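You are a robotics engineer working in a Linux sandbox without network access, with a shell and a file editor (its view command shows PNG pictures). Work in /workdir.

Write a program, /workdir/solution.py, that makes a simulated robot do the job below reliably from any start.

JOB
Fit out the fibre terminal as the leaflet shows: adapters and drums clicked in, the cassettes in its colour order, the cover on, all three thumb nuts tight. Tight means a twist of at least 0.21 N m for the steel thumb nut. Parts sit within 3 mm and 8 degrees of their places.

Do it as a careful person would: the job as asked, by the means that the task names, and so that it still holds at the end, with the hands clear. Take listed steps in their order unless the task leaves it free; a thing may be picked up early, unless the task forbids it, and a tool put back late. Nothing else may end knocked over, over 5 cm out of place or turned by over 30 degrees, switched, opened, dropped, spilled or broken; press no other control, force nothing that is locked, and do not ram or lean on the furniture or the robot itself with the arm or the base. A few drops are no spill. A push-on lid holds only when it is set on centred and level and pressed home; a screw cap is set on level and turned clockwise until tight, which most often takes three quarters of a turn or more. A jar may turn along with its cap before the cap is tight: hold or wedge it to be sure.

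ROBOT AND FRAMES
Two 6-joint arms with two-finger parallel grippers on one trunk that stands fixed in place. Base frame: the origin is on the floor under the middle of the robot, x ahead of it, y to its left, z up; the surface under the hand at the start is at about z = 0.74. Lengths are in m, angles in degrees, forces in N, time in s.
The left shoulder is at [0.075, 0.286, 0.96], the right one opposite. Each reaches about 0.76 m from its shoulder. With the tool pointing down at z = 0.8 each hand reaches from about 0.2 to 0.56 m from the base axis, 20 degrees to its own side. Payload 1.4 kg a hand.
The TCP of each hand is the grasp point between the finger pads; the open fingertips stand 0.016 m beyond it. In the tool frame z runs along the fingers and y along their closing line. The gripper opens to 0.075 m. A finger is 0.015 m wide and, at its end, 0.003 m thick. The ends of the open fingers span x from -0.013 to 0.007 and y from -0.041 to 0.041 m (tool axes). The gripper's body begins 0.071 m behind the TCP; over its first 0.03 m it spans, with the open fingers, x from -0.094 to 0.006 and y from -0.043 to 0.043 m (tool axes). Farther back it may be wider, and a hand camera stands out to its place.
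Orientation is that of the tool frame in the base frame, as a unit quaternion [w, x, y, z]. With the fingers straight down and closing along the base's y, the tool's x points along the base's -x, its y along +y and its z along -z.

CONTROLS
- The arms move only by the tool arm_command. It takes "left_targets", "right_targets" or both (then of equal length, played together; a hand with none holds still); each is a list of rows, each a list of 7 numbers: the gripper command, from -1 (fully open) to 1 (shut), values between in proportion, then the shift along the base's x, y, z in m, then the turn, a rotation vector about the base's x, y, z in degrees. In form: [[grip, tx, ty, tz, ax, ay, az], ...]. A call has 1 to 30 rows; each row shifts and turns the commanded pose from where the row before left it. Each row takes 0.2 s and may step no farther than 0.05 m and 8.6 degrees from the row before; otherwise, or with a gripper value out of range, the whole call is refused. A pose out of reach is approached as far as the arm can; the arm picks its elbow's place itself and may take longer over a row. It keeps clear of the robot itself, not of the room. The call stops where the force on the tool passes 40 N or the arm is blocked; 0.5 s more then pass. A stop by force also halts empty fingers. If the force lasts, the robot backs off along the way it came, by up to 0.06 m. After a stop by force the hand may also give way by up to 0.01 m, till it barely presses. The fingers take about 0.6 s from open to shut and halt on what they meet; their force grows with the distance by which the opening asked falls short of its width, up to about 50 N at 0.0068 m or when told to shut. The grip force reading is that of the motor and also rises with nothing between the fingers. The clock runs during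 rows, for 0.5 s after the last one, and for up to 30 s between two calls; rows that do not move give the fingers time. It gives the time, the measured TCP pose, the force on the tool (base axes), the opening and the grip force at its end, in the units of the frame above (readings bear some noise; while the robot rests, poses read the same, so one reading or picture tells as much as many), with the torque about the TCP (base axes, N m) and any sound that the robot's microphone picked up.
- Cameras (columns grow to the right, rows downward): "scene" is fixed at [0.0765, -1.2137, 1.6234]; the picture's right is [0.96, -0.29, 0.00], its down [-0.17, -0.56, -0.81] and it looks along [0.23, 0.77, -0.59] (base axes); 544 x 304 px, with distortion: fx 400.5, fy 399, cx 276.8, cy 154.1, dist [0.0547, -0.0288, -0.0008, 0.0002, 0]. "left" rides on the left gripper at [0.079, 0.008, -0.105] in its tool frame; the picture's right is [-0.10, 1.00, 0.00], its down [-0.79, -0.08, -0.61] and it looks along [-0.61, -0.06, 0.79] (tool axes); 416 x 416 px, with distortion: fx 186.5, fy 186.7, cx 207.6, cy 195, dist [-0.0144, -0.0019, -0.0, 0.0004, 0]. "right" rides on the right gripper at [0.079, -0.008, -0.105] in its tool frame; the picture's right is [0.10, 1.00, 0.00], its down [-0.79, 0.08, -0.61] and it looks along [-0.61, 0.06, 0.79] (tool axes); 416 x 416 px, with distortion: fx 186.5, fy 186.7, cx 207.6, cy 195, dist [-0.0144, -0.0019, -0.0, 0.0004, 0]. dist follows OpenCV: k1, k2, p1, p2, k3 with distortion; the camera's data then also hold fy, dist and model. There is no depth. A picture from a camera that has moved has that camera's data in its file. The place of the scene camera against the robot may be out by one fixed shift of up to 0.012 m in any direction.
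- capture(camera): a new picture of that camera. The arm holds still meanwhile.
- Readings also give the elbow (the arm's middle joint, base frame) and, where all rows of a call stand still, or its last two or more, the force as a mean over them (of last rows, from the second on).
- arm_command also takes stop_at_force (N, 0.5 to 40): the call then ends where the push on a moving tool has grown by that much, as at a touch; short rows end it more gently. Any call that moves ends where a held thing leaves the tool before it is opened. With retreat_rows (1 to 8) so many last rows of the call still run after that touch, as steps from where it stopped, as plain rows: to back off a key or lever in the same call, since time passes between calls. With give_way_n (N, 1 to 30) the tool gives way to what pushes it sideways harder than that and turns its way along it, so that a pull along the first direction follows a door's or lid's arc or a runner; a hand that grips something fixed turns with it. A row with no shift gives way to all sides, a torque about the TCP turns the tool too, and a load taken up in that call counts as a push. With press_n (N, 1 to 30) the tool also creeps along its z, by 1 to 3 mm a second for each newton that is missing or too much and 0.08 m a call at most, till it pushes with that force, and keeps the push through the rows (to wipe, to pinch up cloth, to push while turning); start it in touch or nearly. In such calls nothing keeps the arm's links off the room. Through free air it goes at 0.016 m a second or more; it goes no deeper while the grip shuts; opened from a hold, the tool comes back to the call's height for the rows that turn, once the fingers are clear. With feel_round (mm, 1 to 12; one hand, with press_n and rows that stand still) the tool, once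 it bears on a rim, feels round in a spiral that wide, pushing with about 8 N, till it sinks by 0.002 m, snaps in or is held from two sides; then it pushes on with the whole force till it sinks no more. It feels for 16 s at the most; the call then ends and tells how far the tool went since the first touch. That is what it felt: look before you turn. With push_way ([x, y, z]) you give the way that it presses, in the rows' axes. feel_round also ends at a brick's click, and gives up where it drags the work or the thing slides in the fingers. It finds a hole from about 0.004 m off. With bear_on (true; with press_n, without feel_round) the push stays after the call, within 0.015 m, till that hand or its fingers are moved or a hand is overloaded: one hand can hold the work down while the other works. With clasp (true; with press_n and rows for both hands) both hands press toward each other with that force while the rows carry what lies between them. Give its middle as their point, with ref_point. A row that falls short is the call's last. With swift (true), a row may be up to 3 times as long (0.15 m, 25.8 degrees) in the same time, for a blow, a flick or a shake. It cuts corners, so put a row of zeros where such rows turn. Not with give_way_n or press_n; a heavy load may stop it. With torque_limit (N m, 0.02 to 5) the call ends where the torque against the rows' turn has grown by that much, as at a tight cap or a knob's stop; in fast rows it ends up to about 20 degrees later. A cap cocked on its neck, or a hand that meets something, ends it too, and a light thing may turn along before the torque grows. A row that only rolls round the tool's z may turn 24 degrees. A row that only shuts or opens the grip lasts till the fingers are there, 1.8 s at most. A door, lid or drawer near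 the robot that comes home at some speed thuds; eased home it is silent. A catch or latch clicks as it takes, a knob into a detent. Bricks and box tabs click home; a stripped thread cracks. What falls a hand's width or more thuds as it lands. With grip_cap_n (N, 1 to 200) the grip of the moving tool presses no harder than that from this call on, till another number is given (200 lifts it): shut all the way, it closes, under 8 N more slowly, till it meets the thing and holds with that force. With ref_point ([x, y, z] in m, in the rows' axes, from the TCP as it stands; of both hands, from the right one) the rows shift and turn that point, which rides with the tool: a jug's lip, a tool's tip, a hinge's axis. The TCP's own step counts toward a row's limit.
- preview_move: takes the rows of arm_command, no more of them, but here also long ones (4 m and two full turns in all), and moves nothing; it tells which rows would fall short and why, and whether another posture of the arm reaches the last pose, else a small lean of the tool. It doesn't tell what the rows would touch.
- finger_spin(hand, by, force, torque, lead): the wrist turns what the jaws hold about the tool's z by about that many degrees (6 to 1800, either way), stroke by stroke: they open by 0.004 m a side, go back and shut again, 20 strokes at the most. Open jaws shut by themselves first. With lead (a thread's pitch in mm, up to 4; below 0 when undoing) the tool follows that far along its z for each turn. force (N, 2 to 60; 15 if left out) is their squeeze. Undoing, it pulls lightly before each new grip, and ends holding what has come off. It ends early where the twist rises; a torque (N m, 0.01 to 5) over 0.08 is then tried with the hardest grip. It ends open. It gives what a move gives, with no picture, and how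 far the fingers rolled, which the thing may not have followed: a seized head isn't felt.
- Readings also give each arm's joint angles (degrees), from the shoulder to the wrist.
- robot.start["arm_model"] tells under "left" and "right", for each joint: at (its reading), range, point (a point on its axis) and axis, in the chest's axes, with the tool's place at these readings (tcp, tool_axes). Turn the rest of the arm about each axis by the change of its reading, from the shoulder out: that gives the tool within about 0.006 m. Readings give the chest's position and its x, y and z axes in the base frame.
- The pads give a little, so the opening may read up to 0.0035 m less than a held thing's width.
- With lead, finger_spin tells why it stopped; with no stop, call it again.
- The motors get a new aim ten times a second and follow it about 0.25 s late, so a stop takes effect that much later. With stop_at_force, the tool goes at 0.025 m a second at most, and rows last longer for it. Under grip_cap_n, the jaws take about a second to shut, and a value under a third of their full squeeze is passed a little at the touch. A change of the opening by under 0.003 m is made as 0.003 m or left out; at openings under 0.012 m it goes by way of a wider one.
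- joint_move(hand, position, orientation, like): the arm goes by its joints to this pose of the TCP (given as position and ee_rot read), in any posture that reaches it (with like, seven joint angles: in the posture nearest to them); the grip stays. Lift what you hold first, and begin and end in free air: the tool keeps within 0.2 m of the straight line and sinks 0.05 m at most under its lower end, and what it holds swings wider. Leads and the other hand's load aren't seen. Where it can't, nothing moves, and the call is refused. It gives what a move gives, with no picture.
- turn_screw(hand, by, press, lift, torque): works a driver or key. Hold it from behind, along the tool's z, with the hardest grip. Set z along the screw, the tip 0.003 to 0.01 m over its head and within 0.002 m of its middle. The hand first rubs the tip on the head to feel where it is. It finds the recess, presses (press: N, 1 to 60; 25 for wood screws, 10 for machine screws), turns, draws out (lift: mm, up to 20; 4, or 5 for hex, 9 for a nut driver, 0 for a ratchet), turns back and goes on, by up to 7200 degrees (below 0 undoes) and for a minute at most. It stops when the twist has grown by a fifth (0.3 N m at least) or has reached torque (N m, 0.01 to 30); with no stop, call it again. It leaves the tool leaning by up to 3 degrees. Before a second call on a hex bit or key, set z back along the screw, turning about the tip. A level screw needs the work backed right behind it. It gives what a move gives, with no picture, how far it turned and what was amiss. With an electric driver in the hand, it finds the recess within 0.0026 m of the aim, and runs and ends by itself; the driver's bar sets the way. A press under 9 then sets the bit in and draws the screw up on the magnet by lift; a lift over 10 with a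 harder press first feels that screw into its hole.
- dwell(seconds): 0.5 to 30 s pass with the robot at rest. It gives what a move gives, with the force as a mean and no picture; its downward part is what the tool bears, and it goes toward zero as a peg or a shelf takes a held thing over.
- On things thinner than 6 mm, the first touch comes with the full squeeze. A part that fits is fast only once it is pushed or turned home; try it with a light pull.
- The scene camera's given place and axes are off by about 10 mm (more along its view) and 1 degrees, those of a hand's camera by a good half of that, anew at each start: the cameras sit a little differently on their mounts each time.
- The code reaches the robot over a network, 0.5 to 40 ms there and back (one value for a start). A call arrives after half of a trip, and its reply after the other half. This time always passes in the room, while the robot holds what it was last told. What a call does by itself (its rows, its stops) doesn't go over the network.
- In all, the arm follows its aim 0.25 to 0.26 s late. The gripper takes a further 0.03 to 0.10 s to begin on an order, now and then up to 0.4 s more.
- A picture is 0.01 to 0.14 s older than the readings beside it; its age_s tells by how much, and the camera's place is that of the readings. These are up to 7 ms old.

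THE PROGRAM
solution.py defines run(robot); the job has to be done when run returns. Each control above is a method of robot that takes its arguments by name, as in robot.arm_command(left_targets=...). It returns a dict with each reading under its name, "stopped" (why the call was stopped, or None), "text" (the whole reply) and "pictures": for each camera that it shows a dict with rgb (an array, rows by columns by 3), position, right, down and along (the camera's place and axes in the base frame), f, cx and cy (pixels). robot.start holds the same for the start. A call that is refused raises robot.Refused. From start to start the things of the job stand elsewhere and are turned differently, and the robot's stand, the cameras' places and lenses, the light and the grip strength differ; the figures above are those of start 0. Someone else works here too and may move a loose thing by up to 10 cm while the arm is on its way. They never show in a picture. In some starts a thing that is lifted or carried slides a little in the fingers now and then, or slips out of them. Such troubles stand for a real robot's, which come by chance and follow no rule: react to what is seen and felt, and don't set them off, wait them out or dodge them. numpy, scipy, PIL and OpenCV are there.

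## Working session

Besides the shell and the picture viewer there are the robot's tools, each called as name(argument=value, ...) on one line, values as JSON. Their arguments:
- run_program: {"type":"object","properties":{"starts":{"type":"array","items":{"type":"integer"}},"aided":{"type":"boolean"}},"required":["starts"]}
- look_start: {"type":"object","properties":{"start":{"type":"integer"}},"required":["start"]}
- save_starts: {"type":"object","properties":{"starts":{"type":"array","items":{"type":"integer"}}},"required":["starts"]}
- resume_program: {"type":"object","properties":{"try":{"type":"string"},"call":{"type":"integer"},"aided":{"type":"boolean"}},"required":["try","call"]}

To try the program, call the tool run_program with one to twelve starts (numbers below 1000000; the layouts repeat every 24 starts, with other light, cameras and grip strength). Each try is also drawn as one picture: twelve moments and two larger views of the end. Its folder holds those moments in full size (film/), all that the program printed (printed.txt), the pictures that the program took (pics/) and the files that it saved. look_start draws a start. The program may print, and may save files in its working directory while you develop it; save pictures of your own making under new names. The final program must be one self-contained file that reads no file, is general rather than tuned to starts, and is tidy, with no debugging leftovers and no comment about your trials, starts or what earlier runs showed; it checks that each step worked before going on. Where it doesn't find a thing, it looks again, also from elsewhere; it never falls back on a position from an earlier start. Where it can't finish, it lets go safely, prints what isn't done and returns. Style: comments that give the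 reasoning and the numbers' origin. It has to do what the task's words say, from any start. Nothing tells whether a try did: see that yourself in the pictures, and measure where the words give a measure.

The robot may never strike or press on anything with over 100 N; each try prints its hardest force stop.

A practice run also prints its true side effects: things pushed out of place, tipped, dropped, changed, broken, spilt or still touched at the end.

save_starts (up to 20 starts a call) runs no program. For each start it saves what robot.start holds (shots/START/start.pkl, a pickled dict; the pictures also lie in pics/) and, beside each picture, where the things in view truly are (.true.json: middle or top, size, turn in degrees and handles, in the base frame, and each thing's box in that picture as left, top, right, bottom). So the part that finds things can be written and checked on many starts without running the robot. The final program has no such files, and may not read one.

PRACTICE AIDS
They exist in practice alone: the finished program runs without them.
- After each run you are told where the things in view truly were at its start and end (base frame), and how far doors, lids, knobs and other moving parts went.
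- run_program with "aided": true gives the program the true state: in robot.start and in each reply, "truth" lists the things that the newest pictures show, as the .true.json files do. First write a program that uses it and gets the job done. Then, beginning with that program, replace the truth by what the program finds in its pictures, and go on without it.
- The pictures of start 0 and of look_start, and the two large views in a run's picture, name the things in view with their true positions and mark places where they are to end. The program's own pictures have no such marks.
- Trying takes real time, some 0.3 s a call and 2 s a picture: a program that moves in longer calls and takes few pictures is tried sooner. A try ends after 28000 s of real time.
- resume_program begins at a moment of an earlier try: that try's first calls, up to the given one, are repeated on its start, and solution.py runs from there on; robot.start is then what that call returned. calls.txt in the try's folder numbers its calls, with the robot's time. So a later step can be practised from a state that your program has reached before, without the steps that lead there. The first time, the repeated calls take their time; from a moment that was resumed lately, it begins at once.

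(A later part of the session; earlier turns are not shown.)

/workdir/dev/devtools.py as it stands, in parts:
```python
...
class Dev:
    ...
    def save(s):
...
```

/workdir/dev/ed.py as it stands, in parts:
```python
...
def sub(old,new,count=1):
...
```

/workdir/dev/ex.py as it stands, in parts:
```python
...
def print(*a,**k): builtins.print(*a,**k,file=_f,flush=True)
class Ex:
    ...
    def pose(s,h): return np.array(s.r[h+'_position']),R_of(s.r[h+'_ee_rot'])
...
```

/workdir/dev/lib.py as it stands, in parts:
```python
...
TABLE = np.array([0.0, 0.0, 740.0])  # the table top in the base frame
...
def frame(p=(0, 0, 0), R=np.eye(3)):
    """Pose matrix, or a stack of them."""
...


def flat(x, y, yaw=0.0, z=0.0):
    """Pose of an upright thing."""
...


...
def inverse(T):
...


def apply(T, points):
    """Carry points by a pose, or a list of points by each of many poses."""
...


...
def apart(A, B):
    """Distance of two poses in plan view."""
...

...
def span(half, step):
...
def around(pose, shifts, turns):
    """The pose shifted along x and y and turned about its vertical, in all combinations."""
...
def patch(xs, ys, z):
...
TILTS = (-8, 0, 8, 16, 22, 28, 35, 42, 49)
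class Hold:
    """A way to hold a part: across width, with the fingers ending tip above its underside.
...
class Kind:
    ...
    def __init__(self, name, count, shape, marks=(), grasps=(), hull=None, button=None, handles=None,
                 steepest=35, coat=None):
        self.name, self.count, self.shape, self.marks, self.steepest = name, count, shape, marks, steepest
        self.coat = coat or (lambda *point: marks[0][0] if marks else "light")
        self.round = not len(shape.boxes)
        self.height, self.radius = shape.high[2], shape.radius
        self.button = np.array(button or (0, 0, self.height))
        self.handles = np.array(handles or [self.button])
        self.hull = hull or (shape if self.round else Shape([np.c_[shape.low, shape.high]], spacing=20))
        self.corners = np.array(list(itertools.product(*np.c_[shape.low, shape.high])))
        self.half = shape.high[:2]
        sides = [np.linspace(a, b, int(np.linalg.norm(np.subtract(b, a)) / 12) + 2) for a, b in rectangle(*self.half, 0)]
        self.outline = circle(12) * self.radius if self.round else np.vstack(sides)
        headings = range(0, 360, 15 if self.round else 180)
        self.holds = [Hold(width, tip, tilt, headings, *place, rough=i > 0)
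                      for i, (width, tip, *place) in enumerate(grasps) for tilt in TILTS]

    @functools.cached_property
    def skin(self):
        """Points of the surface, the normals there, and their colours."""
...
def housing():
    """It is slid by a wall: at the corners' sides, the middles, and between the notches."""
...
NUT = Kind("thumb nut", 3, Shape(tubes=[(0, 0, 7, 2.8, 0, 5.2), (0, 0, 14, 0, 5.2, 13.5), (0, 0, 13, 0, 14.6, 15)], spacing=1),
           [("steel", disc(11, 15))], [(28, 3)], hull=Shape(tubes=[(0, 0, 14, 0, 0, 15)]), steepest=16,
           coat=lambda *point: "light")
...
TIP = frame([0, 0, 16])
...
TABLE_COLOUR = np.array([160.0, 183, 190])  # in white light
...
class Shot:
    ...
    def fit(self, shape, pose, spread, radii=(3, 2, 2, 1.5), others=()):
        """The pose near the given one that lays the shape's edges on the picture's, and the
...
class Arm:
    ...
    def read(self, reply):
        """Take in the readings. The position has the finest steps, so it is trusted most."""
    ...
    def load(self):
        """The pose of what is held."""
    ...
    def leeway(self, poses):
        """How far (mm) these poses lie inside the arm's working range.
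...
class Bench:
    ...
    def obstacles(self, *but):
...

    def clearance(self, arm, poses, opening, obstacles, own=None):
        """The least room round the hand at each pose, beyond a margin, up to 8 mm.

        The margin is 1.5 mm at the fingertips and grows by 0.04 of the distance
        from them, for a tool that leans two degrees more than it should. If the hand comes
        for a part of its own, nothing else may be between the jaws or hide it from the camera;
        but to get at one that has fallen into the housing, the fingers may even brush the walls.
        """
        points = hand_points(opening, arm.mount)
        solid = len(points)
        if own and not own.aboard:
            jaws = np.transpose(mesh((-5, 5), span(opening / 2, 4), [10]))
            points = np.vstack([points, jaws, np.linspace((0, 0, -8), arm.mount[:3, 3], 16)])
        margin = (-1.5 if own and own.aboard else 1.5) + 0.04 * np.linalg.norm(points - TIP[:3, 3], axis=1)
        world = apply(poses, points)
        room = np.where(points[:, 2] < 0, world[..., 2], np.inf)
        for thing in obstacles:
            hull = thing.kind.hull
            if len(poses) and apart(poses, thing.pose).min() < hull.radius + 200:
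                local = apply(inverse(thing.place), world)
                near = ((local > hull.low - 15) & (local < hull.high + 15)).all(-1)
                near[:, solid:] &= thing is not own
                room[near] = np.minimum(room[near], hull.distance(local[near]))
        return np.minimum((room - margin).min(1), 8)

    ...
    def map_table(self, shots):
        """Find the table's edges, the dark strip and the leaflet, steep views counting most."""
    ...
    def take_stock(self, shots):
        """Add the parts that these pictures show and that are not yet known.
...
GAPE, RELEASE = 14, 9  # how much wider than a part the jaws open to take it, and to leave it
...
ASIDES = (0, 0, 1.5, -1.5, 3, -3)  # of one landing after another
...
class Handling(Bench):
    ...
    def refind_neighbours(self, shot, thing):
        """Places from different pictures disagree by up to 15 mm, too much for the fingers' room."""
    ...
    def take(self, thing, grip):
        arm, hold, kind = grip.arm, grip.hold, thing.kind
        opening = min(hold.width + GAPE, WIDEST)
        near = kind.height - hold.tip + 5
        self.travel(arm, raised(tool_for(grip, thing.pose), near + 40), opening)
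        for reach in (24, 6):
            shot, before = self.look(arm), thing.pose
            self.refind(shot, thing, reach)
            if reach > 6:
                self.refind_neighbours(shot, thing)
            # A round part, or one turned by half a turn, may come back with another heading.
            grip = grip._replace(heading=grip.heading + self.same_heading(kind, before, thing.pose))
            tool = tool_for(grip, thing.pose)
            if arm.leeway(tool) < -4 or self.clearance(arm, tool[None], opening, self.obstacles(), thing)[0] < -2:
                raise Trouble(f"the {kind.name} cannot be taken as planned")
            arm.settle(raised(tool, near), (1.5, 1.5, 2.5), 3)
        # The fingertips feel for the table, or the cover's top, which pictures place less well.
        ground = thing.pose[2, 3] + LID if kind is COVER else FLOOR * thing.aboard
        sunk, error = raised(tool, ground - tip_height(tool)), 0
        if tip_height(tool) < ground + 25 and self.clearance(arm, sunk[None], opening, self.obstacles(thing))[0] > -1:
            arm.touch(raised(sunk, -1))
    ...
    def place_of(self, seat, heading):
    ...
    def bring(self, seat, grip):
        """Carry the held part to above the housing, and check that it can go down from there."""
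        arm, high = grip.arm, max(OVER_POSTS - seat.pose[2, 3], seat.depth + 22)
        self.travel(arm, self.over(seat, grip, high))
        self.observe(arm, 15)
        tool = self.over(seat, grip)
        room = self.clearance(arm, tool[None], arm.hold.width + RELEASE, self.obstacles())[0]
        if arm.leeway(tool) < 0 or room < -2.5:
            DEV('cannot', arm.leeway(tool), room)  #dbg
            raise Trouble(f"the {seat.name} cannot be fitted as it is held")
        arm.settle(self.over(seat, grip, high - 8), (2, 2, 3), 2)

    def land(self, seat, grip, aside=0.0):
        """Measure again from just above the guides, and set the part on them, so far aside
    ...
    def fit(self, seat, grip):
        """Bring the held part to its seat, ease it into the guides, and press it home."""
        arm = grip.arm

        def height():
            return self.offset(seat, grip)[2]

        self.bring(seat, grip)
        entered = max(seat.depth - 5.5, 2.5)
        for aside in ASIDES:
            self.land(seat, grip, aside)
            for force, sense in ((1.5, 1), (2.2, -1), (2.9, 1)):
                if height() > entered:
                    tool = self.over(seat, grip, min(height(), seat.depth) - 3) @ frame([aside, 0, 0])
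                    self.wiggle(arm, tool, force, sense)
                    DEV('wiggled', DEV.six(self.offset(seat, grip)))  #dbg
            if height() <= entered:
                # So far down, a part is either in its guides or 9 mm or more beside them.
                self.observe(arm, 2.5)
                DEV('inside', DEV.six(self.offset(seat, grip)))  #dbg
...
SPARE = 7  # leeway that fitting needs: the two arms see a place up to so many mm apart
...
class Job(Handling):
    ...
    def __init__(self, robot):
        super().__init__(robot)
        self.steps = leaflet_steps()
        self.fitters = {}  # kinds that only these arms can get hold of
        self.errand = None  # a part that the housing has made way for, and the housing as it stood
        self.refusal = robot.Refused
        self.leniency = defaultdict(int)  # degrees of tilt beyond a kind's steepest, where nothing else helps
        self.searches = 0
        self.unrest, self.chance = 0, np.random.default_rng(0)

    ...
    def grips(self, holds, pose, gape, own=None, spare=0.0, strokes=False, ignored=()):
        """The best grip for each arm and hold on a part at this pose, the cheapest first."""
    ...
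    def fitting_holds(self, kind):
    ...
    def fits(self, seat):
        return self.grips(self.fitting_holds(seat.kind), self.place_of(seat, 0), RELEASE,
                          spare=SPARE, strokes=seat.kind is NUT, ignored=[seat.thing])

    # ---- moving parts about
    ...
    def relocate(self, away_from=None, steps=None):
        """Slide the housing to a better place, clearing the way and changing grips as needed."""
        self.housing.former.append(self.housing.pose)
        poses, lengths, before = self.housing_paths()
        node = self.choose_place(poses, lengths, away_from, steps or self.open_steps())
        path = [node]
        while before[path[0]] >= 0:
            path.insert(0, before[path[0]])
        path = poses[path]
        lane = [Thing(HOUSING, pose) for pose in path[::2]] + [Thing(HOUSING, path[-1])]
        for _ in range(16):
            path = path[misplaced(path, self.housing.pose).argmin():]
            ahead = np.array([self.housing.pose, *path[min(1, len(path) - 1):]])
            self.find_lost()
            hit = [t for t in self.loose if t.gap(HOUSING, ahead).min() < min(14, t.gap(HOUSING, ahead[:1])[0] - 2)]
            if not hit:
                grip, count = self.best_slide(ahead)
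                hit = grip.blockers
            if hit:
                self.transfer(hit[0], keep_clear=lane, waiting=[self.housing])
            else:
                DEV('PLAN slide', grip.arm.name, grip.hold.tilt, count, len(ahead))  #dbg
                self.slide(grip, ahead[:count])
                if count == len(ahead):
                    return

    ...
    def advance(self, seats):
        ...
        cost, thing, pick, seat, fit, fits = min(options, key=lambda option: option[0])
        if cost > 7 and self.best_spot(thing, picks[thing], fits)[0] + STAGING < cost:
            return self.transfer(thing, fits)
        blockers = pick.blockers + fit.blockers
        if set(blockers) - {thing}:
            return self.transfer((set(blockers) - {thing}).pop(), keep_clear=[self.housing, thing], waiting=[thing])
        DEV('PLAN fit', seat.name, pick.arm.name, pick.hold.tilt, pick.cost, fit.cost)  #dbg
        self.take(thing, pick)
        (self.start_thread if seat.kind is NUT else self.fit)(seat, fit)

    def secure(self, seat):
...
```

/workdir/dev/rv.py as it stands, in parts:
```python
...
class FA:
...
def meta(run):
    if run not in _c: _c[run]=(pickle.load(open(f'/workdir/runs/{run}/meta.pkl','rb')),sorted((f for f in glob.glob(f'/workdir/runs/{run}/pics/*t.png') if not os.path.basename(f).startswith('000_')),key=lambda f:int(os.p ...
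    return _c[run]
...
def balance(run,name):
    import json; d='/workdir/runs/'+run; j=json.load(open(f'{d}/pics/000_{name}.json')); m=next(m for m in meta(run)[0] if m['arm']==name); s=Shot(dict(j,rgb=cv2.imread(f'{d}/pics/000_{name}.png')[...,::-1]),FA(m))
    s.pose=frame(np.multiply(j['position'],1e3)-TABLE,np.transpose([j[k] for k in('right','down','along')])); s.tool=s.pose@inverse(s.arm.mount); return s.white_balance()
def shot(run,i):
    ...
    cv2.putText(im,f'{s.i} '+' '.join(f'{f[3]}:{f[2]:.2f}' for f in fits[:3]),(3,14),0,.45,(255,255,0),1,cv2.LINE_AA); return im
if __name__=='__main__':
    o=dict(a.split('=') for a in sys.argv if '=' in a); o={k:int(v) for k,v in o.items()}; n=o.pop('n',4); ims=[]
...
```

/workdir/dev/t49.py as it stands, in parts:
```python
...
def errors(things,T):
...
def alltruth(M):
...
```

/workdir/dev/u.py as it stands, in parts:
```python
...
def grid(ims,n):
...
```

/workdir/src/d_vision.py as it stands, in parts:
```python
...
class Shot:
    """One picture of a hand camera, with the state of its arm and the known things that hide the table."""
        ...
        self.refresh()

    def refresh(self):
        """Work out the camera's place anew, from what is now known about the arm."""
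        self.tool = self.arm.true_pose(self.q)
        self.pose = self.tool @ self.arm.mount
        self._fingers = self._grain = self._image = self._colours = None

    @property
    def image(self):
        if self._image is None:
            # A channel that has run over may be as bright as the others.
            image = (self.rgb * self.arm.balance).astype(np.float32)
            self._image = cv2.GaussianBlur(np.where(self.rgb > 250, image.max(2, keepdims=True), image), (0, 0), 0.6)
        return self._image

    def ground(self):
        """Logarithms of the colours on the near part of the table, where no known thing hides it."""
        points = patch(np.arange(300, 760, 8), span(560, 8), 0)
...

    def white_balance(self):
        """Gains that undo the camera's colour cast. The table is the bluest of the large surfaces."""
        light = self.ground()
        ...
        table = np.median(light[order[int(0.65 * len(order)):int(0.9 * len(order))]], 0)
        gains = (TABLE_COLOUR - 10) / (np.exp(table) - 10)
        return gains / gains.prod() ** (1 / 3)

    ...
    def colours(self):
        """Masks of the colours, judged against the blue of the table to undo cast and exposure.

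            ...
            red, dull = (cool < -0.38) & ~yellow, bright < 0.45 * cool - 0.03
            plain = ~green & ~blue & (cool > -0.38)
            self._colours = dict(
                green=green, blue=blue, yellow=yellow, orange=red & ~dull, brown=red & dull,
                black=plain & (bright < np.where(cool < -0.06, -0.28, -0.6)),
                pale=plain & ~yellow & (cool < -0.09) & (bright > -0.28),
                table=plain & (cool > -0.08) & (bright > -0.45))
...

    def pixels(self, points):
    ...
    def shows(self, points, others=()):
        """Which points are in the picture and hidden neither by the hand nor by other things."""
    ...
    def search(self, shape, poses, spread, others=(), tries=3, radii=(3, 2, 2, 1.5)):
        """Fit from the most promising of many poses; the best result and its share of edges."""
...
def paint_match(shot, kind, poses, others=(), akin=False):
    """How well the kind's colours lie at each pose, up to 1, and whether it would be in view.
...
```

```bash
cd /workdir/dev; cat > /tmp/e.py <<'EOF'
from ed import *
# far round parts: deeper hold, and no correction along a flat view
sub('''        self.holds = [Hold(width, tip, tilt, headings, *place, rough=i > 0)
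                      for i, (width, tip, *place) in enumerate(grasps) for tilt in TILTS]
''','''        self.holds = [Hold(width, tip, tilt, headings, *place, rough=i > 0)
                      for i, (width, tip, *place) in enumerate(grasps) for tilt in TILTS]
        if self.round:  # it shoots out of fingers that end short of its middle, as steep ones easily do
            self.holds[-2:] = [Hold(hold.width, min(hold.tip, 6), hold.tilt, headings, (4, 0)) for hold in self.holds[-2:]]
''')
sub('''            if reach > 6:
                self.refind_neighbours(shot, thing)
''','''            if reach > 6:
                self.refind_neighbours(shot, thing)
            elif hold.tilt > 35:  # in so flat a view, 2 mm of height look like 10 of distance
                thing.pose = before
''')
sub('''        entered = max(seat.depth - 5.5, 2.5)
        for aside in ASIDES:
            self.land(seat, grip, aside)
''','''        for i, aside in enumerate(ASIDES):
            # Pictures misjudge heights by up to 3 mm, so a part that stays a little high is given credit.
            entered = max(seat.depth - 5.5, 2.5) + 0.7 * min(i, 2)
            self.land(seat, grip, aside)
''')
sub('''    def clearance(self, arm, poses, opening, obstacles, own=None):''','''    def clearance(self, arm, poses, opening, obstacles, own=None, lean=0.04):''')
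sub('''        The margin is 1.5 mm at the fingertips and grows by 0.04 of the distance
        from them, for a tool that leans two degrees more than it should. If the hand comes''','''        The margin is 1.5 mm at the fingertips and grows with the distance from
        them, for a tool that leans two degrees more than it should. If the hand comes''')
sub('''1.5) + 0.04 * np.linalg.norm(points - TIP[:3, 3], axis=1)
        world''','''1.5) + lean * np.linalg.norm(points - TIP[:3, 3], axis=1)
        world''')
sub('''arm.hold.width + RELEASE, self.obstacles())[0]
        if arm.leeway(tool) < 0''','''arm.hold.width + RELEASE, self.obstacles(), lean=0.02)[0]
        if arm.leeway(tool) < 0''')
sub('''        self.searches = 0
''','''        self.misfits = defaultdict(int)  # failed fittings by seat, arm and hold, where the housing now stands
        self.searches = 0
''')
sub('''        return self.grips(self.fitting_holds(seat.kind), self.place_of(seat, 0), RELEASE,
                          spare=SPARE, strokes=seat.kind is NUT, ignored=[seat.thing])
''','''        fits = self.grips(self.fitting_holds(seat.kind), self.place_of(seat, 0), RELEASE,
                          spare=SPARE, strokes=seat.kind is NUT, ignored=[seat.thing])
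        tried = [(fit, self.misfits[seat, fit.arm, fit.hold]) for fit in fits]
        return sorted((fit._replace(cost=fit.cost + 2.5 * n) for fit, n in tried if n < 3), key=lambda fit: fit.cost)
''')
sub('''        self.housing.former.append(self.housing.pose)
''','''        self.housing.former.append(self.housing.pose)
        self.misfits.clear()
''')
sub('''        (self.start_thread if seat.kind is NUT else self.fit)(seat, fit)
''','''        self.misfits[seat, fit.arm, fit.hold] += 1
        (self.start_thread if seat.kind is NUT else self.fit)(seat, fit)
        self.misfits.clear()
''')
EOF
PYTHONPATH=. python /tmp/e.py; ../build; export OMP_NUM_THREADS=1
cat > t70.py <<'EOF'
from rv import *
run='024_start309'; M,F=meta(run)
print([(i,m['arm'][0]) for i,m in enumerate(M[:40])])
ims=[]
for i in (1,4,22,24,25,26):
    s=shot(run,i); ims.append(s.rgb.copy())
for i in (1,4,22,24,25,26):
    s=shot(run,i); ims.append(np.clip(s.image,0,255).astype(np.uint8))
save('a',grid([cv2.resize(i,(330,330)) for i in ims],6))
EOF
python t70.py
```

```text
[(0, 'l'), (1, 'l'), (2, 'l'), (3, 'l'), (4, 'l'), (5, 'l'), (6, 'l'), (7, 'l'), (8, 'r'), (9, 'r'), (10, 'r'), (11, 'r'), (12, 'r'), (13, 'r'), (14, 'r'), (15, 'r'), (16, 'r'), (17, 'r'), (18, 'r'), (19, 'r'), (20, 'r'), (21, 'r'), (22, 'l'), (23, 'l'), (24, 'l'), (25, 'l'), (26, 'l'), (27, 'l'), (28, 'l'), (29, 'l'), (30, 'l'), (31, 'l'), (32, 'l'), (33, 'l'), (34, 'r'), (35, 'r'), (36, 'r'), (37, 'r'), (38, 'r'), (39, 'r')]
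```

View /workdir/v/a.png

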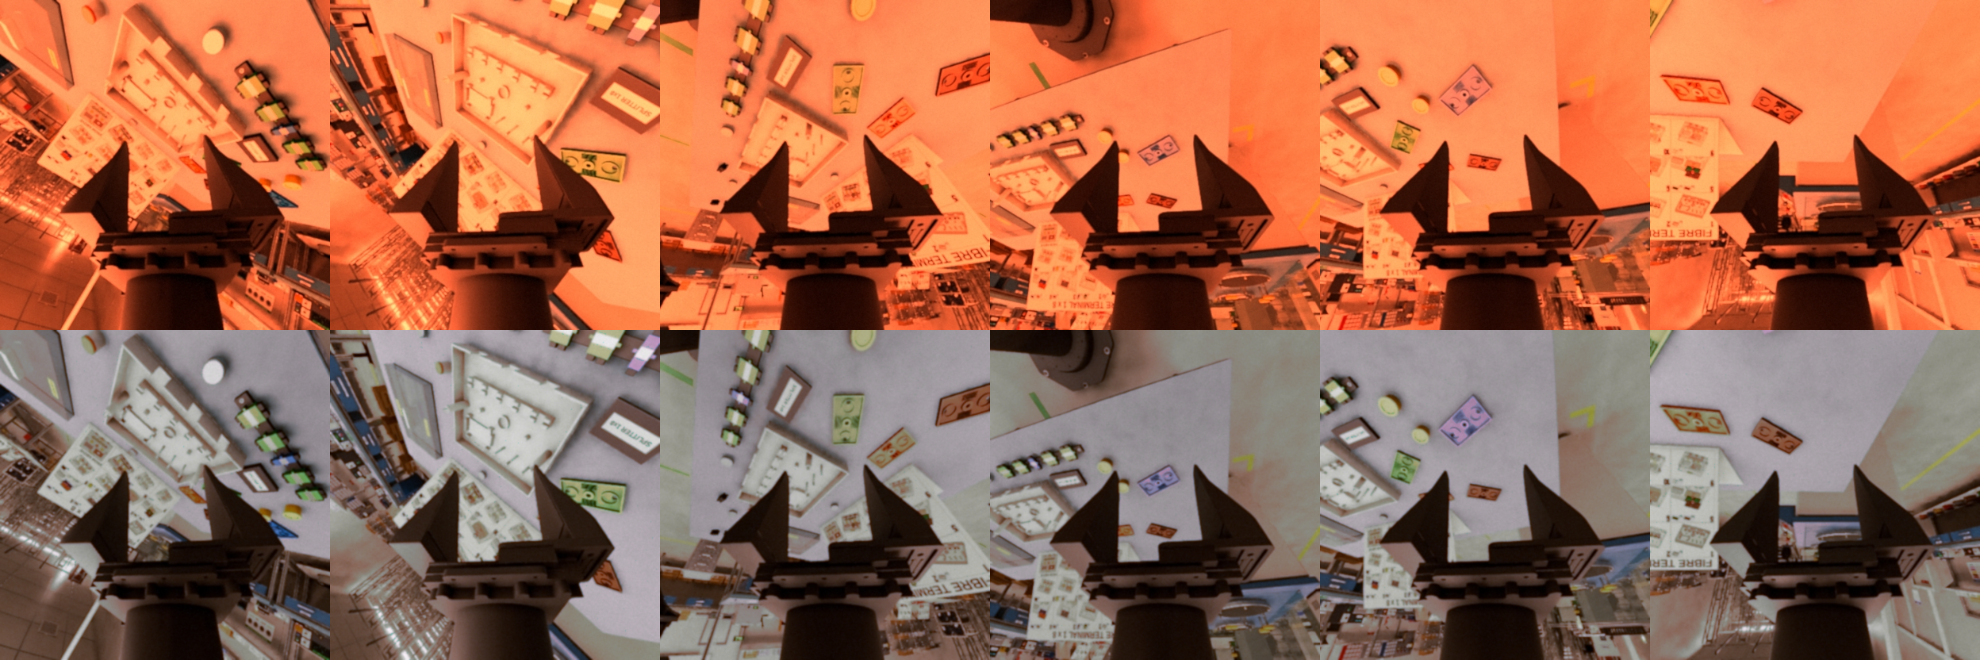

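```bash
cd /workdir/dev; export OMP_NUM_THREADS=1
cat > t71.py <<'EOF'
from rv import *
import json,lib
def start_shot(run,name):
    d='/workdir/runs/'+run; j=json.load(open(f'{d}/pics/000_{name}.json')); m=next(m for m in meta(run)[0] if m['arm']==name); s=Shot(dict(j,rgb=cv2.imread(f'{d}/pics/000_{name}.png')[...,::-1]),FA(m))
    s.pose=frame(np.multiply(j['position'],1e3)-TABLE,np.transpose([j[k] for k in('right','down','along')])); s.tool=s.pose@inverse(s.arm.mount); s.arm.balance=np.ones(3); s.arm.table_colour=np.log(TABLE_COLOUR); return s
if __name__=='__main__':
  run='024_start309'
  for s in [start_shot(run,'left')]+[shot(run,i) for i in (1,4,22,25)]:
    points = patch(np.arange(300, 760, 4), span(560, 4), 0)
    points = points[np.linalg.norm(points - s.pose[:3, 3], axis=1) < 2 * s.pose[2, 3]]
    u, v = s.pixels(points[s.shows(points)]).astype(int).T
    p=s.rgb[v,u].astype(float)
    print(len(p),'sat',(p[:,0]>250).mean().round(2),np.percentile(p,[10,50,90],axis=0).tolist())
    for lo in (80,100,110,120,130,140,150,160):
        q=p[(p[:,1]>lo)&(p[:,1]<lo+10)]
        if len(q)>20: o=np.argsort(q[:,2]/q[:,1]); print('  ',lo,len(q),np.median(q[o[int(.6*len(o)):int(.9*len(o))]],0))
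EOF
python t71.py
```

```text
11169 sat 0.79 [[206.0, 94.0, 53.0], [255.0, 148.0, 92.0], [255.0, 154.0, 96.0]]
   80 267 [188.  85.  52.]
   100 307 [212. 106.  67.]
   110 367 [228. 116.  76.]
   120 494 [247. 127.  83.]
   130 593 [255. 134.  87.]
   140 3381 [255. 147.  92.]
   150 3024 [255. 152.  96.]
   160 169 [255. 165.  98.]
7912 sat 0.7 [[171.0, 77.0, 38.0], [254.0, 144.0, 87.0], [255.0, 181.0, 108.0]]
   80 269 [194.  86.  49.]
   100 229 [209. 106.  67.]
   110 318 [232. 116.  73.]
   120 495 [253. 126.  80.]
   130 815 [255. 134.  85.]
   140 1051 [255. 146.  91.]
   150 866 [255. 156.  98.]
   160 497 [255. 166.  99.]
10962 sat 0.83 [[236.0, 107.0, 57.0], [255.0, 161.0, 98.0], [255.0, 191.0, 113.0]]
   80 195 [179.  85.  51.]
   100 312 [219. 105.  63.]
   110 353 [247.5 116.   67. ]
   120 439 [252. 126.  78.]
   130 672 [255. 136.  85.]
   140 916 [255. 146.  91.]
   150 1281 [255. 155.  98.]
   160 2997 [255. 165. 104.]
14026 sat 0.79 [[213.0, 89.0, 45.0], [255.0, 143.0, 87.0], [255.0, 165.0, 97.0]]
   80 319 [190.  85.  49.]
   100 404 [219. 106.  65.]
   110 570 [241. 116.  72.]
   120 1050 [254. 125.  78.]
   130 1941 [255. 136.  85.]
   140 4346 [255. 146.  91.]
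   150 1151 [255. 152.  94.]
   160 841 [255. 166.  98.]
13259 sat 0.81 [[217.0, 97.0, 51.0], [255.0, 146.0, 91.0], [255.0, 155.0, 97.0]]
   80 282 [190.  84.  48.]
   100 580 [237. 105.  61.]
   110 346 [231.5 115.   72. ]
   120 646 [252.5 126.   82. ]
   130 977 [255. 136.  86.]
   140 4639 [255. 147.  92.]
   150 2399 [255. 152.  96.]
   160 190 [255. 165.  98.]
```

```bash
cd /workdir/dev; export OMP_NUM_THREADS=1; cat t49.py; sed -n 215,330p ../src/d_vision.py
```

```text
from rv import *
def truths(m):
    L=m['truth']; L=L if isinstance(L,list) else L['things']; return {(t['name'],round(t['centre'][0],2),round(t['centre'][1],2)):np.multiply(t['centre'],1e3)-TABLE for t in L}
KEY={'blue adapter':'single','green adapter':'twin','thumb nut':'nut'}
def errors(things,T):
    P=[]
    for n,pose in things:
        C=[c for k,c in T.items() if (KEY.get(n,n.split()[0]) in k[0]) and ('cass' in n)==('cass' in k[0])]
        if C:
            c=min(C,key=lambda c:np.hypot(*(c-pose[:3,3])[:2]))
            if np.hypot(*(c-pose[:3,3])[:2])<35: P.append((pose[:2,3],c[:2]))
    a,b=np.transpose(P,(1,0,2)); a0,b0=a-a.mean(0),b-b.mean(0); w=np.arctan2((a0[:,0]*b0[:,1]-a0[:,1]*b0[:,0]).sum(),(a0*b0).sum()); e=a0@rot(2,w)[:2,:2].T-b0
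    return f'n{len(a)} shift {(a-b).mean(0)} turn {w/DEG:.1f} rms {np.sqrt((e**2).sum(1).mean()):.1f} max {np.hypot(*e.T).max():.1f} housing {e[0]}'
def alltruth(M):
    T={}
    for m in M[:28]: T.update(truths(m))
    return T
if __name__=='__main__':
  for s in range(265,277):
    M=meta(f'022_start{s}')[0]; sc=M[28]['scene']
    print(s,errors([('housing',sc['H'])]+[(n,T) for n,T,*_ in sc['things']],alltruth(M)))
            scores[abs(corners - corners[i]).max(1) < 3] = -1
        return max(results, key=lambda result: result[1])


def best_oblong(field, xs, ys, half, border, yaws):
    """Pose of the oblong that holds most of a field (+1 to -1 on a level grid) and
    has least of it in a border, between the given distances, round it."""
    reach = span(np.hypot(*half) + border[1], xs[1] - xs[0])
    grid = np.stack(np.broadcast_arrays(reach[:, None], reach, 0), -1)
    found = []
    for yaw in np.multiply(yaws, DEG):
        beyond = (abs(grid @ rot(2, yaw))[..., :2] - half).max(-1)
        inside, outside = beyond < 0, (beyond > border[0]) & (beyond < border[1])
        kernel = inside / inside.sum() - 0.7 * outside / outside.sum()
        score = cv2.filter2D(field.astype(np.float32), -1, kernel.astype(np.float32), borderType=cv2.BORDER_CONSTANT)
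        i, j = np.unravel_index(score.argmax(), score.shape)
        found.append((score[i, j], xs[i], ys[j], yaw))
    return flat(*max(found)[1:])


def find_housing(shot):
    """The housing's pose in a picture from above, or None.

    It is sought as a pale, colourless oblong on the blue table; the fit of its
    inner ribs and pins then tells it from the leaflet and shows how it is turned.
    """
    xs, ys = np.arange(200, 900, 6), np.arange(-500, 500, 6)
    view, seen = shot.plan_view(xs, ys, 15)
    blueness = (view[..., 2] - view[..., 0]) / (view.mean(-1) + 10)
    pale = (blueness < np.percentile(blueness[seen], 75) / 3) & (view.min(-1) > 90)
    pale &= np.hypot(xs[:, None] - shot.pose[0, 3], ys - shot.pose[1, 3]) < 1.3 * shot.pose[2, 3] + 150
    guess = best_oblong(np.where(pale, 1, -1) * seen * (xs[:, None] < 800), xs, ys, HOUSING.half, (5, 25), range(0, 180, 6))
    results = [(guess, 0)]

    def attempt(pose, reach, tries):
        if results[0][1] < 0.75:
            results.append(refind_housing(shot, pose, reach, tries=tries))
            results.sort(key=lambda result: -result[1])

    # The oblong may be 50 mm off where the picture cuts a part of the housing away.
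    for shift in sorted(patch(span(45, 45), span(45, 45), 0), key=np.linalg.norm):
        for quarter in range(4):
            attempt(moved(guess, shift) @ flat(0, 0, quarter * 90 * DEG), 25, 2)
    # Before calibration the table may seem tipped by 6 degrees and 25 mm too high or low.
    doubts = [sign * size * np.eye(6)[i] for i, size in ((2, 15), (3, 5 * DEG), (4, 5 * DEG)) for sign in (1, -1)]
    for (pose, _), doubt in itertools.product(results[:6], doubts):
        attempt(slid_along_view(shot, pose, doubt), 10, 1)
    pose, share = results[0]
    DEV.fit(shot, 'housing', pose, share, 'find')  #dbg
    return pose if share > 0.7 else None


def slid_along_view(shot, pose, step):
    """The pose after a step, put back on its line of sight."""
    eye, changed = shot.pose[:3, 3], nudged(pose, step)
    sight = pose[:3, 3] - eye
    return frame(eye + sight * (changed[2, 3] - eye[2]) / sight[2], changed[:3, :3])


def refind_housing(shot, guess, reach, others=(), tries=3, shape=HOUSING.shape):
    """Fit the housing within reach (mm) and reach / 4 degrees of a guess, however it is tipped."""
    poses = around(guess, span(reach, 2.5), span(reach / 4, 1.5))
    return shot.search(shape, poses, UNKNOWN, others, tries, (6, 5, 4, 3, 2, 2, 1.5))


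def paint_match(shot, kind, poses, others=(), akin=False):
    """How well the kind's colours lie at each pose, up to 1, and whether it would be in view.

    Its marks should show their colours, and a border round the first should not.
    """
    def hits(colour, points):
        points = apply(poses, points)
        seen = shot.shows(points, others)
        u, v = np.moveaxis(np.rint(shot.pixels(points) * seen[..., None]).astype(int), -1, 0)
        return np.array([shot.colours[AKIN.get(colour, colour) if akin else colour][v, u] & seen, seen])

    def share(hit, seen):
        return hit.sum(1) / np.maximum(seen.sum(1), 1), seen.mean(1)

    colour, points = kind.marks[0]
    ways = circle(24) if kind.round else circle(24) / abs(circle(24)).max(1, keepdims=True)
    border = (points.mean(0) + ways * (np.ptp(points, axis=0) / 2 + 7)) * [1, 1, 0]
    top, foot = (hits(colour, border + (LID if kind is COVER else z) * UP) for z in (kind.height, 0))
    # On the camera's side the part's flank shows, so there the border lies at its foot.
    # From close by it is less clear which side that is, and both heights have to agree.
    middle = apply(poses, [points.mean(0)])
    facing = ((apply(poses, border) - middle) * (shot.pose[:3, 3] - middle))[..., :2].sum(-1) > 0
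    spill, border_seen = share(*(top & foot if akin else np.where(facing, foot, top)))
    shares, seen = np.array([share(*hits(colour, points)) for colour, points in kind.marks]).transpose(1, 0, 2)
    return (shares[0] + shares.mean(0)) / 2 - 2 * spill, (seen.min(0) > 0.5) & (seen[0] > 0.8) & (border_seen > 0.6)


def best_painted(shot, kind, poses, others=(), akin=False):
    """The middle one of the poses at which the kind's colours lie best, and its match."""
    match = paint_match(shot, kind, poses, others, akin)[0]
    best = np.flatnonzero(match > match.max() - 0.03)
    corners = apply(poses[best], kind.corners).reshape(len(best), -1)
    i = best[np.linalg.norm(corners - corners.mean(0), axis=1).argmin()]
    return poses[i], match[i]


def spot(shot, kind, z, others=()):
    """Poses at the height z where the picture shows the kind's colours, with their matches."""
    colour, points = kind.marks[0]
    middle = points.mean(0)
    size = np.sqrt(np.prod(np.ptp(points[:, :2], axis=0) + 4))
    reach = span(max(1.3 * shot.pose[2, 3], 280), 2)
    xs, ys = (shot.pose[i, 3] + reach for i in (0, 1))
    grid = np.stack(np.broadcast_arrays(xs[:, None], ys, z + middle[2]), -1)
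    mask = shot.sample(shot.pixels(grid), shot.colours[colour].astype(np.float32)) * shot.shows(grid)
    blobs = cv2.GaussianBlur(mask, (0, 0), size / 7) - 0.8 * cv2.GaussianBlur(mask, (0, 0), size / 3.5)
    peaks = np.argwhere((blobs == cv2.dilate(blobs, np.ones((9, 9)))) & (blobs > 0.2))
    found = []
    for i, j in sorted(peaks, key=lambda peak: -blobs[tuple(peak)])[:2 * kind.count + 8]:
        turns = [0] if kind.round else span(175, 7) if kind is COVER else span(85, 15)
        step = max(3, size / 10)
```

```bash
cd /workdir/dev; export OMP_NUM_THREADS=1; cp ../src/d_vision.py /tmp/d_vision.bak
cat > /tmp/e.py <<'EOF'
from ed import *
sub('''            self._image = cv2.GaussianBlur(np.where(self.rgb > 250, image.max(2, keepdims=True), image), (0, 0), 0.6)
''','''            full = np.repeat(image.max(2, keepdims=True), 3, 2)
            if self.arm.balance[0] < 0.65:
                # Under so red a cast it runs over even on the table. Then it follows from the
                # other two, as it does for the table and for the warm colours.
                step = cv2.GaussianBlur(image[..., 1] - image[..., 2], (0, 0), 1)
                full[..., 0] = np.maximum(image[..., 0], image[..., 1] + np.minimum(0.6 * step, 3.3 * step))
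            self._image = cv2.GaussianBlur(np.where(self.rgb > 250, full, image), (0, 0), 0.6)
''')
sub('''        gains = (TABLE_COLOUR - 10) / (np.exp(table) - 10)
''','''        # Where the table's red runs over, its shaded parts tell how much that is.
        r, g, b = (np.log(np.exp(light) - 9) - np.log(np.exp(table) - 9)).T
        shaded = (abs(b - g) < 0.04) & (r < -0.03)
        if np.exp(table[0]) > 258 and shaded.any():
            table[0] += np.median((r - g)[shaded])
        gains = (TABLE_COLOUR - 10) / (np.exp(table) - 10)
''')
EOF
PYTHONPATH=. python /tmp/e.py; ../build
cat > t72.py <<'EOF'
from sc import *; from t71 import start_shot; import lib,t49
run=sys.argv[1]; M=meta(run)[0]
j=load(run,15,Job) if 0 else None
j=Job(mock.Rb); j.housing.pose=M[16]['scene']['H']
bal={}
for n in('left','right'):
    s=start_shot(run,n); bal[n]=s.white_balance(); print(n,bal[n].round(2).tolist())
shots=[]
for i in range(16,28):
    s=shot(run,i); s.arm.balance=bal[s.arm.name]; s.arm.table_colour=np.log(TABLE_COLOUR); s.clutter=[(HOUSING.shape,j.housing.pose)]; shots.append(s)
j.map_table(shots); j.take_stock(shots); print('missing',[k.name for k in j.missing])
print(t49.errors([('housing',j.housing.pose)]+[(t.kind.name,t.pose) for t in j.things],t49.alltruth(M)))
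C=dict(table=(120,160,170),green=(0,200,0),blue=(0,0,255),yellow=(255,255,0),orange=(255,120,0),brown=(110,50,0),black=(0,0,0),pale=(255,255,255))
def cls(s):
    im=np.full(s.rgb.shape,128,np.uint8)
    for k,c in C.items(): im[s.colours[k]]=c
    return im
S=[s for s in shots if s.arm.name=='left']
save('a',grid([cv2.resize(i,(330,330)) for i in [np.clip(s.image,0,255).astype(np.uint8) for s in S]+[cls(s) for s in S]],6))
EOF
python t72.py 024_start309
```

```text
left [0.48, 1.12, 1.86]
right [1.0, 1.01, 0.99]
[0s c0 p-1] table [ 261 -665  901  532] strip [330  88  89   0   0] leaflet [813 -62 -92   0   0]
[0s c0 p-1] stock cover 0.9 0.71 [ 627 -428 -178    0    0]
[0s c0 p-1] stock splitter 0.92 0.94 [408 127 -95   0   0]
[0s c0 p-1] stock blue cassette 0.88 0.77 [478 357 -72   0   0]
[0s c0 p-1] stock green cassette 0.32 0.87 [525 147 -56   0   0]
[0s c0 p-1] stock brown cassette 0.87 0.77 [699 303  52   0   0]
[0s c0 p-1] stock brown cassette 0.41 0.66 [660 155 -94   0   0]
[0s c0 p-1] stock green adapter 0.53 0.9 [336 -10 -90   8   0]
[0s c0 p-1] stock blue adapter 0.7 0.85 [337  86 -92   8   0]
[0s c0 p-1] stock drum 0.95 0.86 [393 245   0   0   0]
[0s c0 p-1] stock drum 0.92 0.9 [461 260   0   0   0]
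[0s c0 p-1] stock drum 0.36 0.26 [649 149   0   0   0]
[0s c0 p-1] stock drum 0.37 0.62 [509 209   0   0   0]
[0s c0 p-1] stock drum 0.31 0.51 [636 178   0   0   0]
[0s c0 p-1] stock capsule 0.94 0.85 [ 442 -248    0    0    0]
[0s c0 p-1] stock grommet 0.89 0.92 [ 345 -252   68    0    0]
[0s c0 p-1] stock grommet 0.9 0.86 [ 400 -519  -65    0    0]
[0s c0 p-1] stock grommet 0.78 0.85 [ 354 -532   37    0    0]
[0s c0 p-1] stock thumb nut 0.92 0.84 [ 388 -331    0    0    0]
[0s c0 p-1] stock thumb nut 0.84 0.95 [338 -87   0   0   0]
[0s c0 p-1] stock thumb nut 0.66 0.9 [ 679 -102    0    0    0]
missing ['orange cassette', 'green adapter']
n13 shift [-9.5 -1.6] turn 0.8 rms 2.8 max 5.3 housing [ 2.3 -0.8]
```

View /workdir/v/a.png

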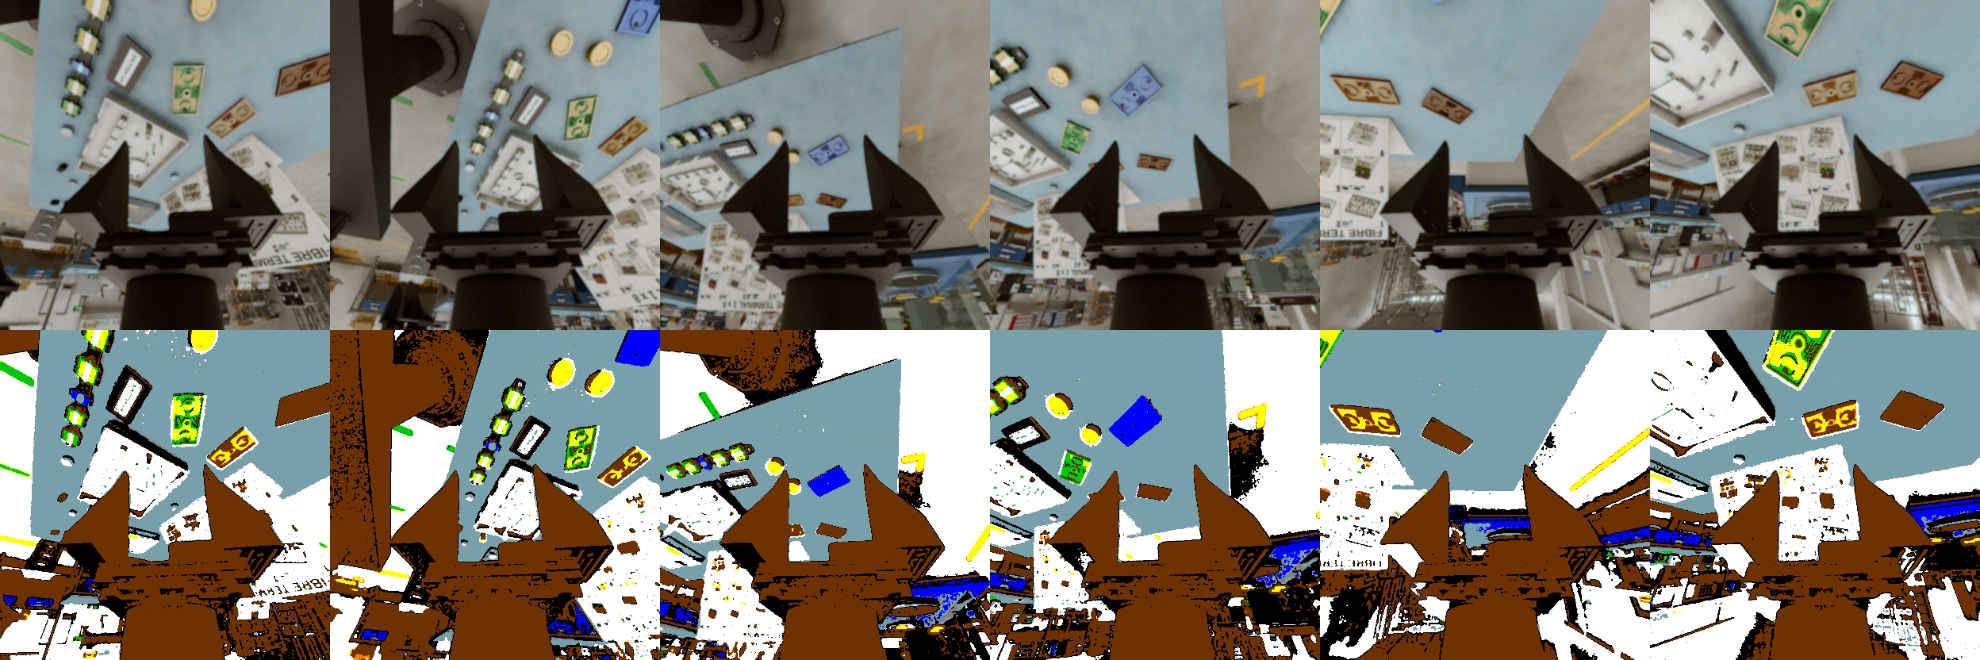

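```bash
cd /workdir/dev; export OMP_NUM_THREADS=1
cat >> t72.py <<'EOF'
if len(sys.argv)>2:
  import matplotlib; matplotlib.use('Agg')
EOF
cat > t73.py <<'EOF'
exec(open('t72.py').read().split('C=dict')[0].replace("j.map_table(shots); ","DEV.f=open('/dev/null','w'); j.map_table(shots); "))
P={'orange':(CASSETTES[1],flat(660,155,-94*DEG)),'green':(CASSETTES[2],flat(525,147,-56*DEG)),'brown':(CASSETTES[3],flat(699,303,52*DEG)),'drum':(DRUM,flat(393,245)),'twin':(TWIN,flat(336,-10,-90*DEG,8)),'split':(SPLITTER,flat(408,127,-95*DEG))}
for n,(k,T) in P.items():
    for s in shots:
        if s.arm.name!='left' or apart(s.pose,T)>260: continue
        pose,share=s.search(k.shape,around(T,span(12,1.5),[0]),STANDING)
        pts=apply(pose,k.marks[-1 if n=='split' else 0][1]); pts=pts[s.shows(pts)]
        if len(pts)<8 or share<.5: continue
        u,v=np.rint(s.pixels(pts)).astype(int).T; p=s.rgb[v,u].astype(float); sat=p[:,0]>250
        print(n,s.i,round(share,2),'sat',sat.mean().round(2),np.median(p[sat],0) if sat.any() else '',np.median(p[~sat],0) if (~sat).any() else '',(np.exp(s.arm.table_colour)/s.arm.balance).round())
EOF
python t73.py 024_start309 | tail -22
```

```text
left [0.48, 1.12, 1.86]
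right [1.0, 1.01, 0.99]
missing ['orange cassette', 'green adapter']
n13 shift [-9.5 -1.6] turn 0.8 rms 2.8 max 5.3 housing [ 2.3 -0.8]
orange 22 0.68 sat 0.6 [255. 123.  59.] [245.  86.  31.] [320. 155.  96.]
orange 27 0.59 sat 0.69 [255.  122.5  56. ] [247.  83.  27.] [329. 162. 101.]
green 22 0.69 sat 0.46 [255.  143.5  66. ] [224. 125.  50.] [320. 155.  96.]
green 23 0.64 sat 0.17 [254.  150.   68.5] [188. 106.  36.] [324. 158.  98.]
green 27 0.71 sat 0.33 [255. 145.  65.] [197.  110.5  41. ] [329. 162. 101.]
brown 26 0.61 sat 0.26 [255.  91.  41.] [212.   68.   26.5] [334. 164. 102.]
drum 23 0.82 sat 1.0 [255. 170.  80.]  [324. 158.  98.]
drum 24 0.6 sat 1.0 [255. 162.  78.]  [309. 150.  93.]
drum 25 0.81 sat 1.0 [255. 175.  84.]  [325. 159.  99.]
twin 22 0.85 sat 0.0  [239.5 148.   61. ] [320. 155.  96.]
twin 23 0.85 sat 0.86 [254. 151.  71.] [237.5 140.   69. ] [324. 158.  98.]
split 22 0.91 sat 0.0  [186.  72.  39.] [320. 155.  96.]
split 23 0.84 sat 0.0  [202.  78.  43.] [324. 158.  98.]
```

```bash
cd /workdir/dev; export OMP_NUM_THREADS=1
cat > /tmp/e.py <<'EOF'
from ed import *
sub('''            if self.arm.balance[0] < 0.65:
                # Under so red a cast it runs over even on the table. Then it follows from the
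                # other two, as it does for the table and for the warm colours.
''','''            if self.reddened:  # red then follows from the other two, as it does for the table and for yellow
''')
sub('''    @property
    def image(self):
''','''    @property
    def reddened(self):
        """Whether the camera's cast makes the red run over even on the table."""
        return self.arm.balance[0] < 0.65

    @property
    def image(self):
''')
sub('''            plain = ~green & ~blue & (cool > -0.38)
            self._colours = dict(
                green=green, blue=blue, yellow=yellow, orange=red & ~dull, brown=red & dull,
''','''            plain = ~green & ~blue & (cool > -0.38)
            either = self.reddened & warm & (self.rgb[..., 0] > 250)
            self._colours = dict(
                green=green | either, blue=blue, yellow=yellow, orange=red & ~dull | either, brown=red & dull,
''')
EOF
PYTHONPATH=. python /tmp/e.py; ../build; python t72.py 024_start309 | cut -c14-; python - <<'EOF'
from t71 import *
for r in sorted(glob.glob('/workdir/runs/02[24]_start*')):
    r=os.path.basename(r); M=meta(r)[0]
    for n in('left','right'):
        b=next((m['balance'] for m in M if m['arm']==n and 'balance' in m),None)
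        if b is not None:
            w=start_shot(r,n).white_balance()
            if abs(w-b).max()>.01 or w[0]<.85: print(r,n,b.round(2).tolist(),w.round(2).tolist())
EOF
```

```text
.12, 1.86]
.01, 0.99]
able [ 261 -665  901  532] strip [330  88  89   0   0] leaflet [813 -62 -92   0   0]
tock cover 0.9 0.71 [ 627 -428 -178    0    0]
tock splitter 0.92 0.94 [408 127 -95   0   0]
tock blue cassette 0.88 0.77 [478 357 -72   0   0]
tock orange cassette 0.71 0.75 [657 154 -95   0   0]
tock green cassette 0.74 0.71 [527 149 -55   0   0]
tock brown cassette 0.87 0.77 [699 303  52   0   0]
tock green adapter 0.53 0.9 [336 -10 -90   8   0]
tock green adapter 0.48 0.39 [398 244  53   0   0]
tock green adapter 0.44 0.22 [465 259   2   0   0]
tock blue adapter 0.7 0.85 [337  86 -92   8   0]
tock drum 0.95 0.86 [393 245   0   0   0]
tock drum 0.92 0.9 [461 260   0   0   0]
tock drum 0.37 0.62 [509 209   0   0   0]
tock capsule 0.94 0.85 [ 442 -248    0    0    0]
tock capsule 0.36 0.45 [614 141   0   0   0]
tock capsule 0.26 0.67 [508 217   0   0   0]
tock grommet 0.89 0.92 [ 345 -252   68    0    0]
tock grommet 0.9 0.86 [ 400 -519  -65    0    0]
tock grommet 0.78 0.85 [ 354 -532   37    0    0]
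tock thumb nut 0.92 0.84 [ 388 -331    0    0    0]
tock thumb nut 0.84 0.95 [338 -87   0   0   0]
tock thumb nut 0.66 0.9 [ 679 -102    0    0    0]
en adapter']
.3 -1.5] turn 0.8 rms 2.7 max 5.0 housing [ 2.3 -1. ]
024_start309 left [0.54, 1.05, 1.75] [0.48, 1.12, 1.86]
```

```bash
cd /workdir/dev; export OMP_NUM_THREADS=1
cat > t73.py <<'EOF'
exec(open('t72.py').read().split('C=dict')[0].replace("j.map_table(shots); ","DEV.f=open('/dev/null','w'); j.map_table(shots); "))
for y in (38,130,178):
    for s in shots:
        T=flat(337,y,-90*DEG,8)
        if apart(s.pose,T)>260: continue
        pose,share=s.search(TWIN.shape,around(T,span(14,1.5),[0]),STANDING)
        out=[]
        for c,pts in TWIN.marks:
            pts=apply(pose,pts); pts=pts[s.shows(pts)]
            if not len(pts): continue
            u,v=np.rint(s.pixels(pts)).astype(int).T; l=np.median(np.log(s.image[v,u]+10)-s.arm.table_colour,0); out.append((c,float(s.colours[c][v,u].mean().round(2)),round(float(l[2]-l[0]),2),round(float(l[1]-(l[0]+l[2])/2),2),round(float(l.mean()),2)))
        print(y,s.arm.name[0],s.i,round(share,2),paint_match(s,TWIN,pose[None])[0].round(2).tolist(),out)
EOF
python t73.py 024_start309 | tail -n +5
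```

```text
38 r 16 0.0 [0.0] []
38 r 17 0.93 [0.83] [('green', 1.0, -0.11, 0.33, -0.22), ('pale', 1.0, -0.18, -0.02, 0.21), ('black', 0.5, -0.09, 0.08, -0.77)]
38 r 21 0.0 [0.0] []
38 l 22 0.86 [0.82] [('green', 0.98, -0.47, 0.09, -0.05), ('pale', 1.0, -0.17, -0.04, 0.26), ('black', 0.5, -0.35, 0.06, -0.66)]
38 l 23 0.85 [0.95] [('green', 0.93, -0.4, 0.01, -0.01), ('pale', 1.0, -0.17, -0.05, 0.28), ('black', 1.0, -0.28, 0.06, -0.45)]
38 l 27 0.0 [0.0] []
130 r 16 0.0 [0.0] []
130 l 22 0.75 [0.9] [('green', 0.98, -0.56, 0.04, -0.02), ('pale', 1.0, -0.14, -0.04, 0.29), ('black', 0.5, -0.35, 0.01, -0.63)]
130 l 23 0.76 [0.94] [('green', 0.98, -0.47, 0.04, -0.03), ('pale', 1.0, -0.17, -0.05, 0.26), ('black', 0.75, -0.38, 0.05, -0.55)]
130 l 26 0.0 [0.0] []
130 l 27 0.0 [0.0] []
178 l 22 0.69 [1.0] [('green', 1.0, -0.58, 0.03, 0.0), ('pale', 1.0, -0.17, -0.04, 0.28), ('black', 1.0, -0.25, -0.04, -0.53)]
178 l 23 0.69 [0.86] [('green', 0.98, -0.52, 0.04, -0.03), ('pale', 1.0, -0.17, -0.04, 0.25), ('black', 0.25, -0.39, 0.04, -0.58)]
178 l 24 0.81 [0.9] [('green', 0.91, -0.42, 0.04, 0.03), ('pale', 1.0, -0.17, -0.04, 0.29), ('black', 0.75, -0.36, 0.06, -0.48)]
178 l 26 0.0 [0.0] []
178 l 27 0.0 [0.0] []
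```

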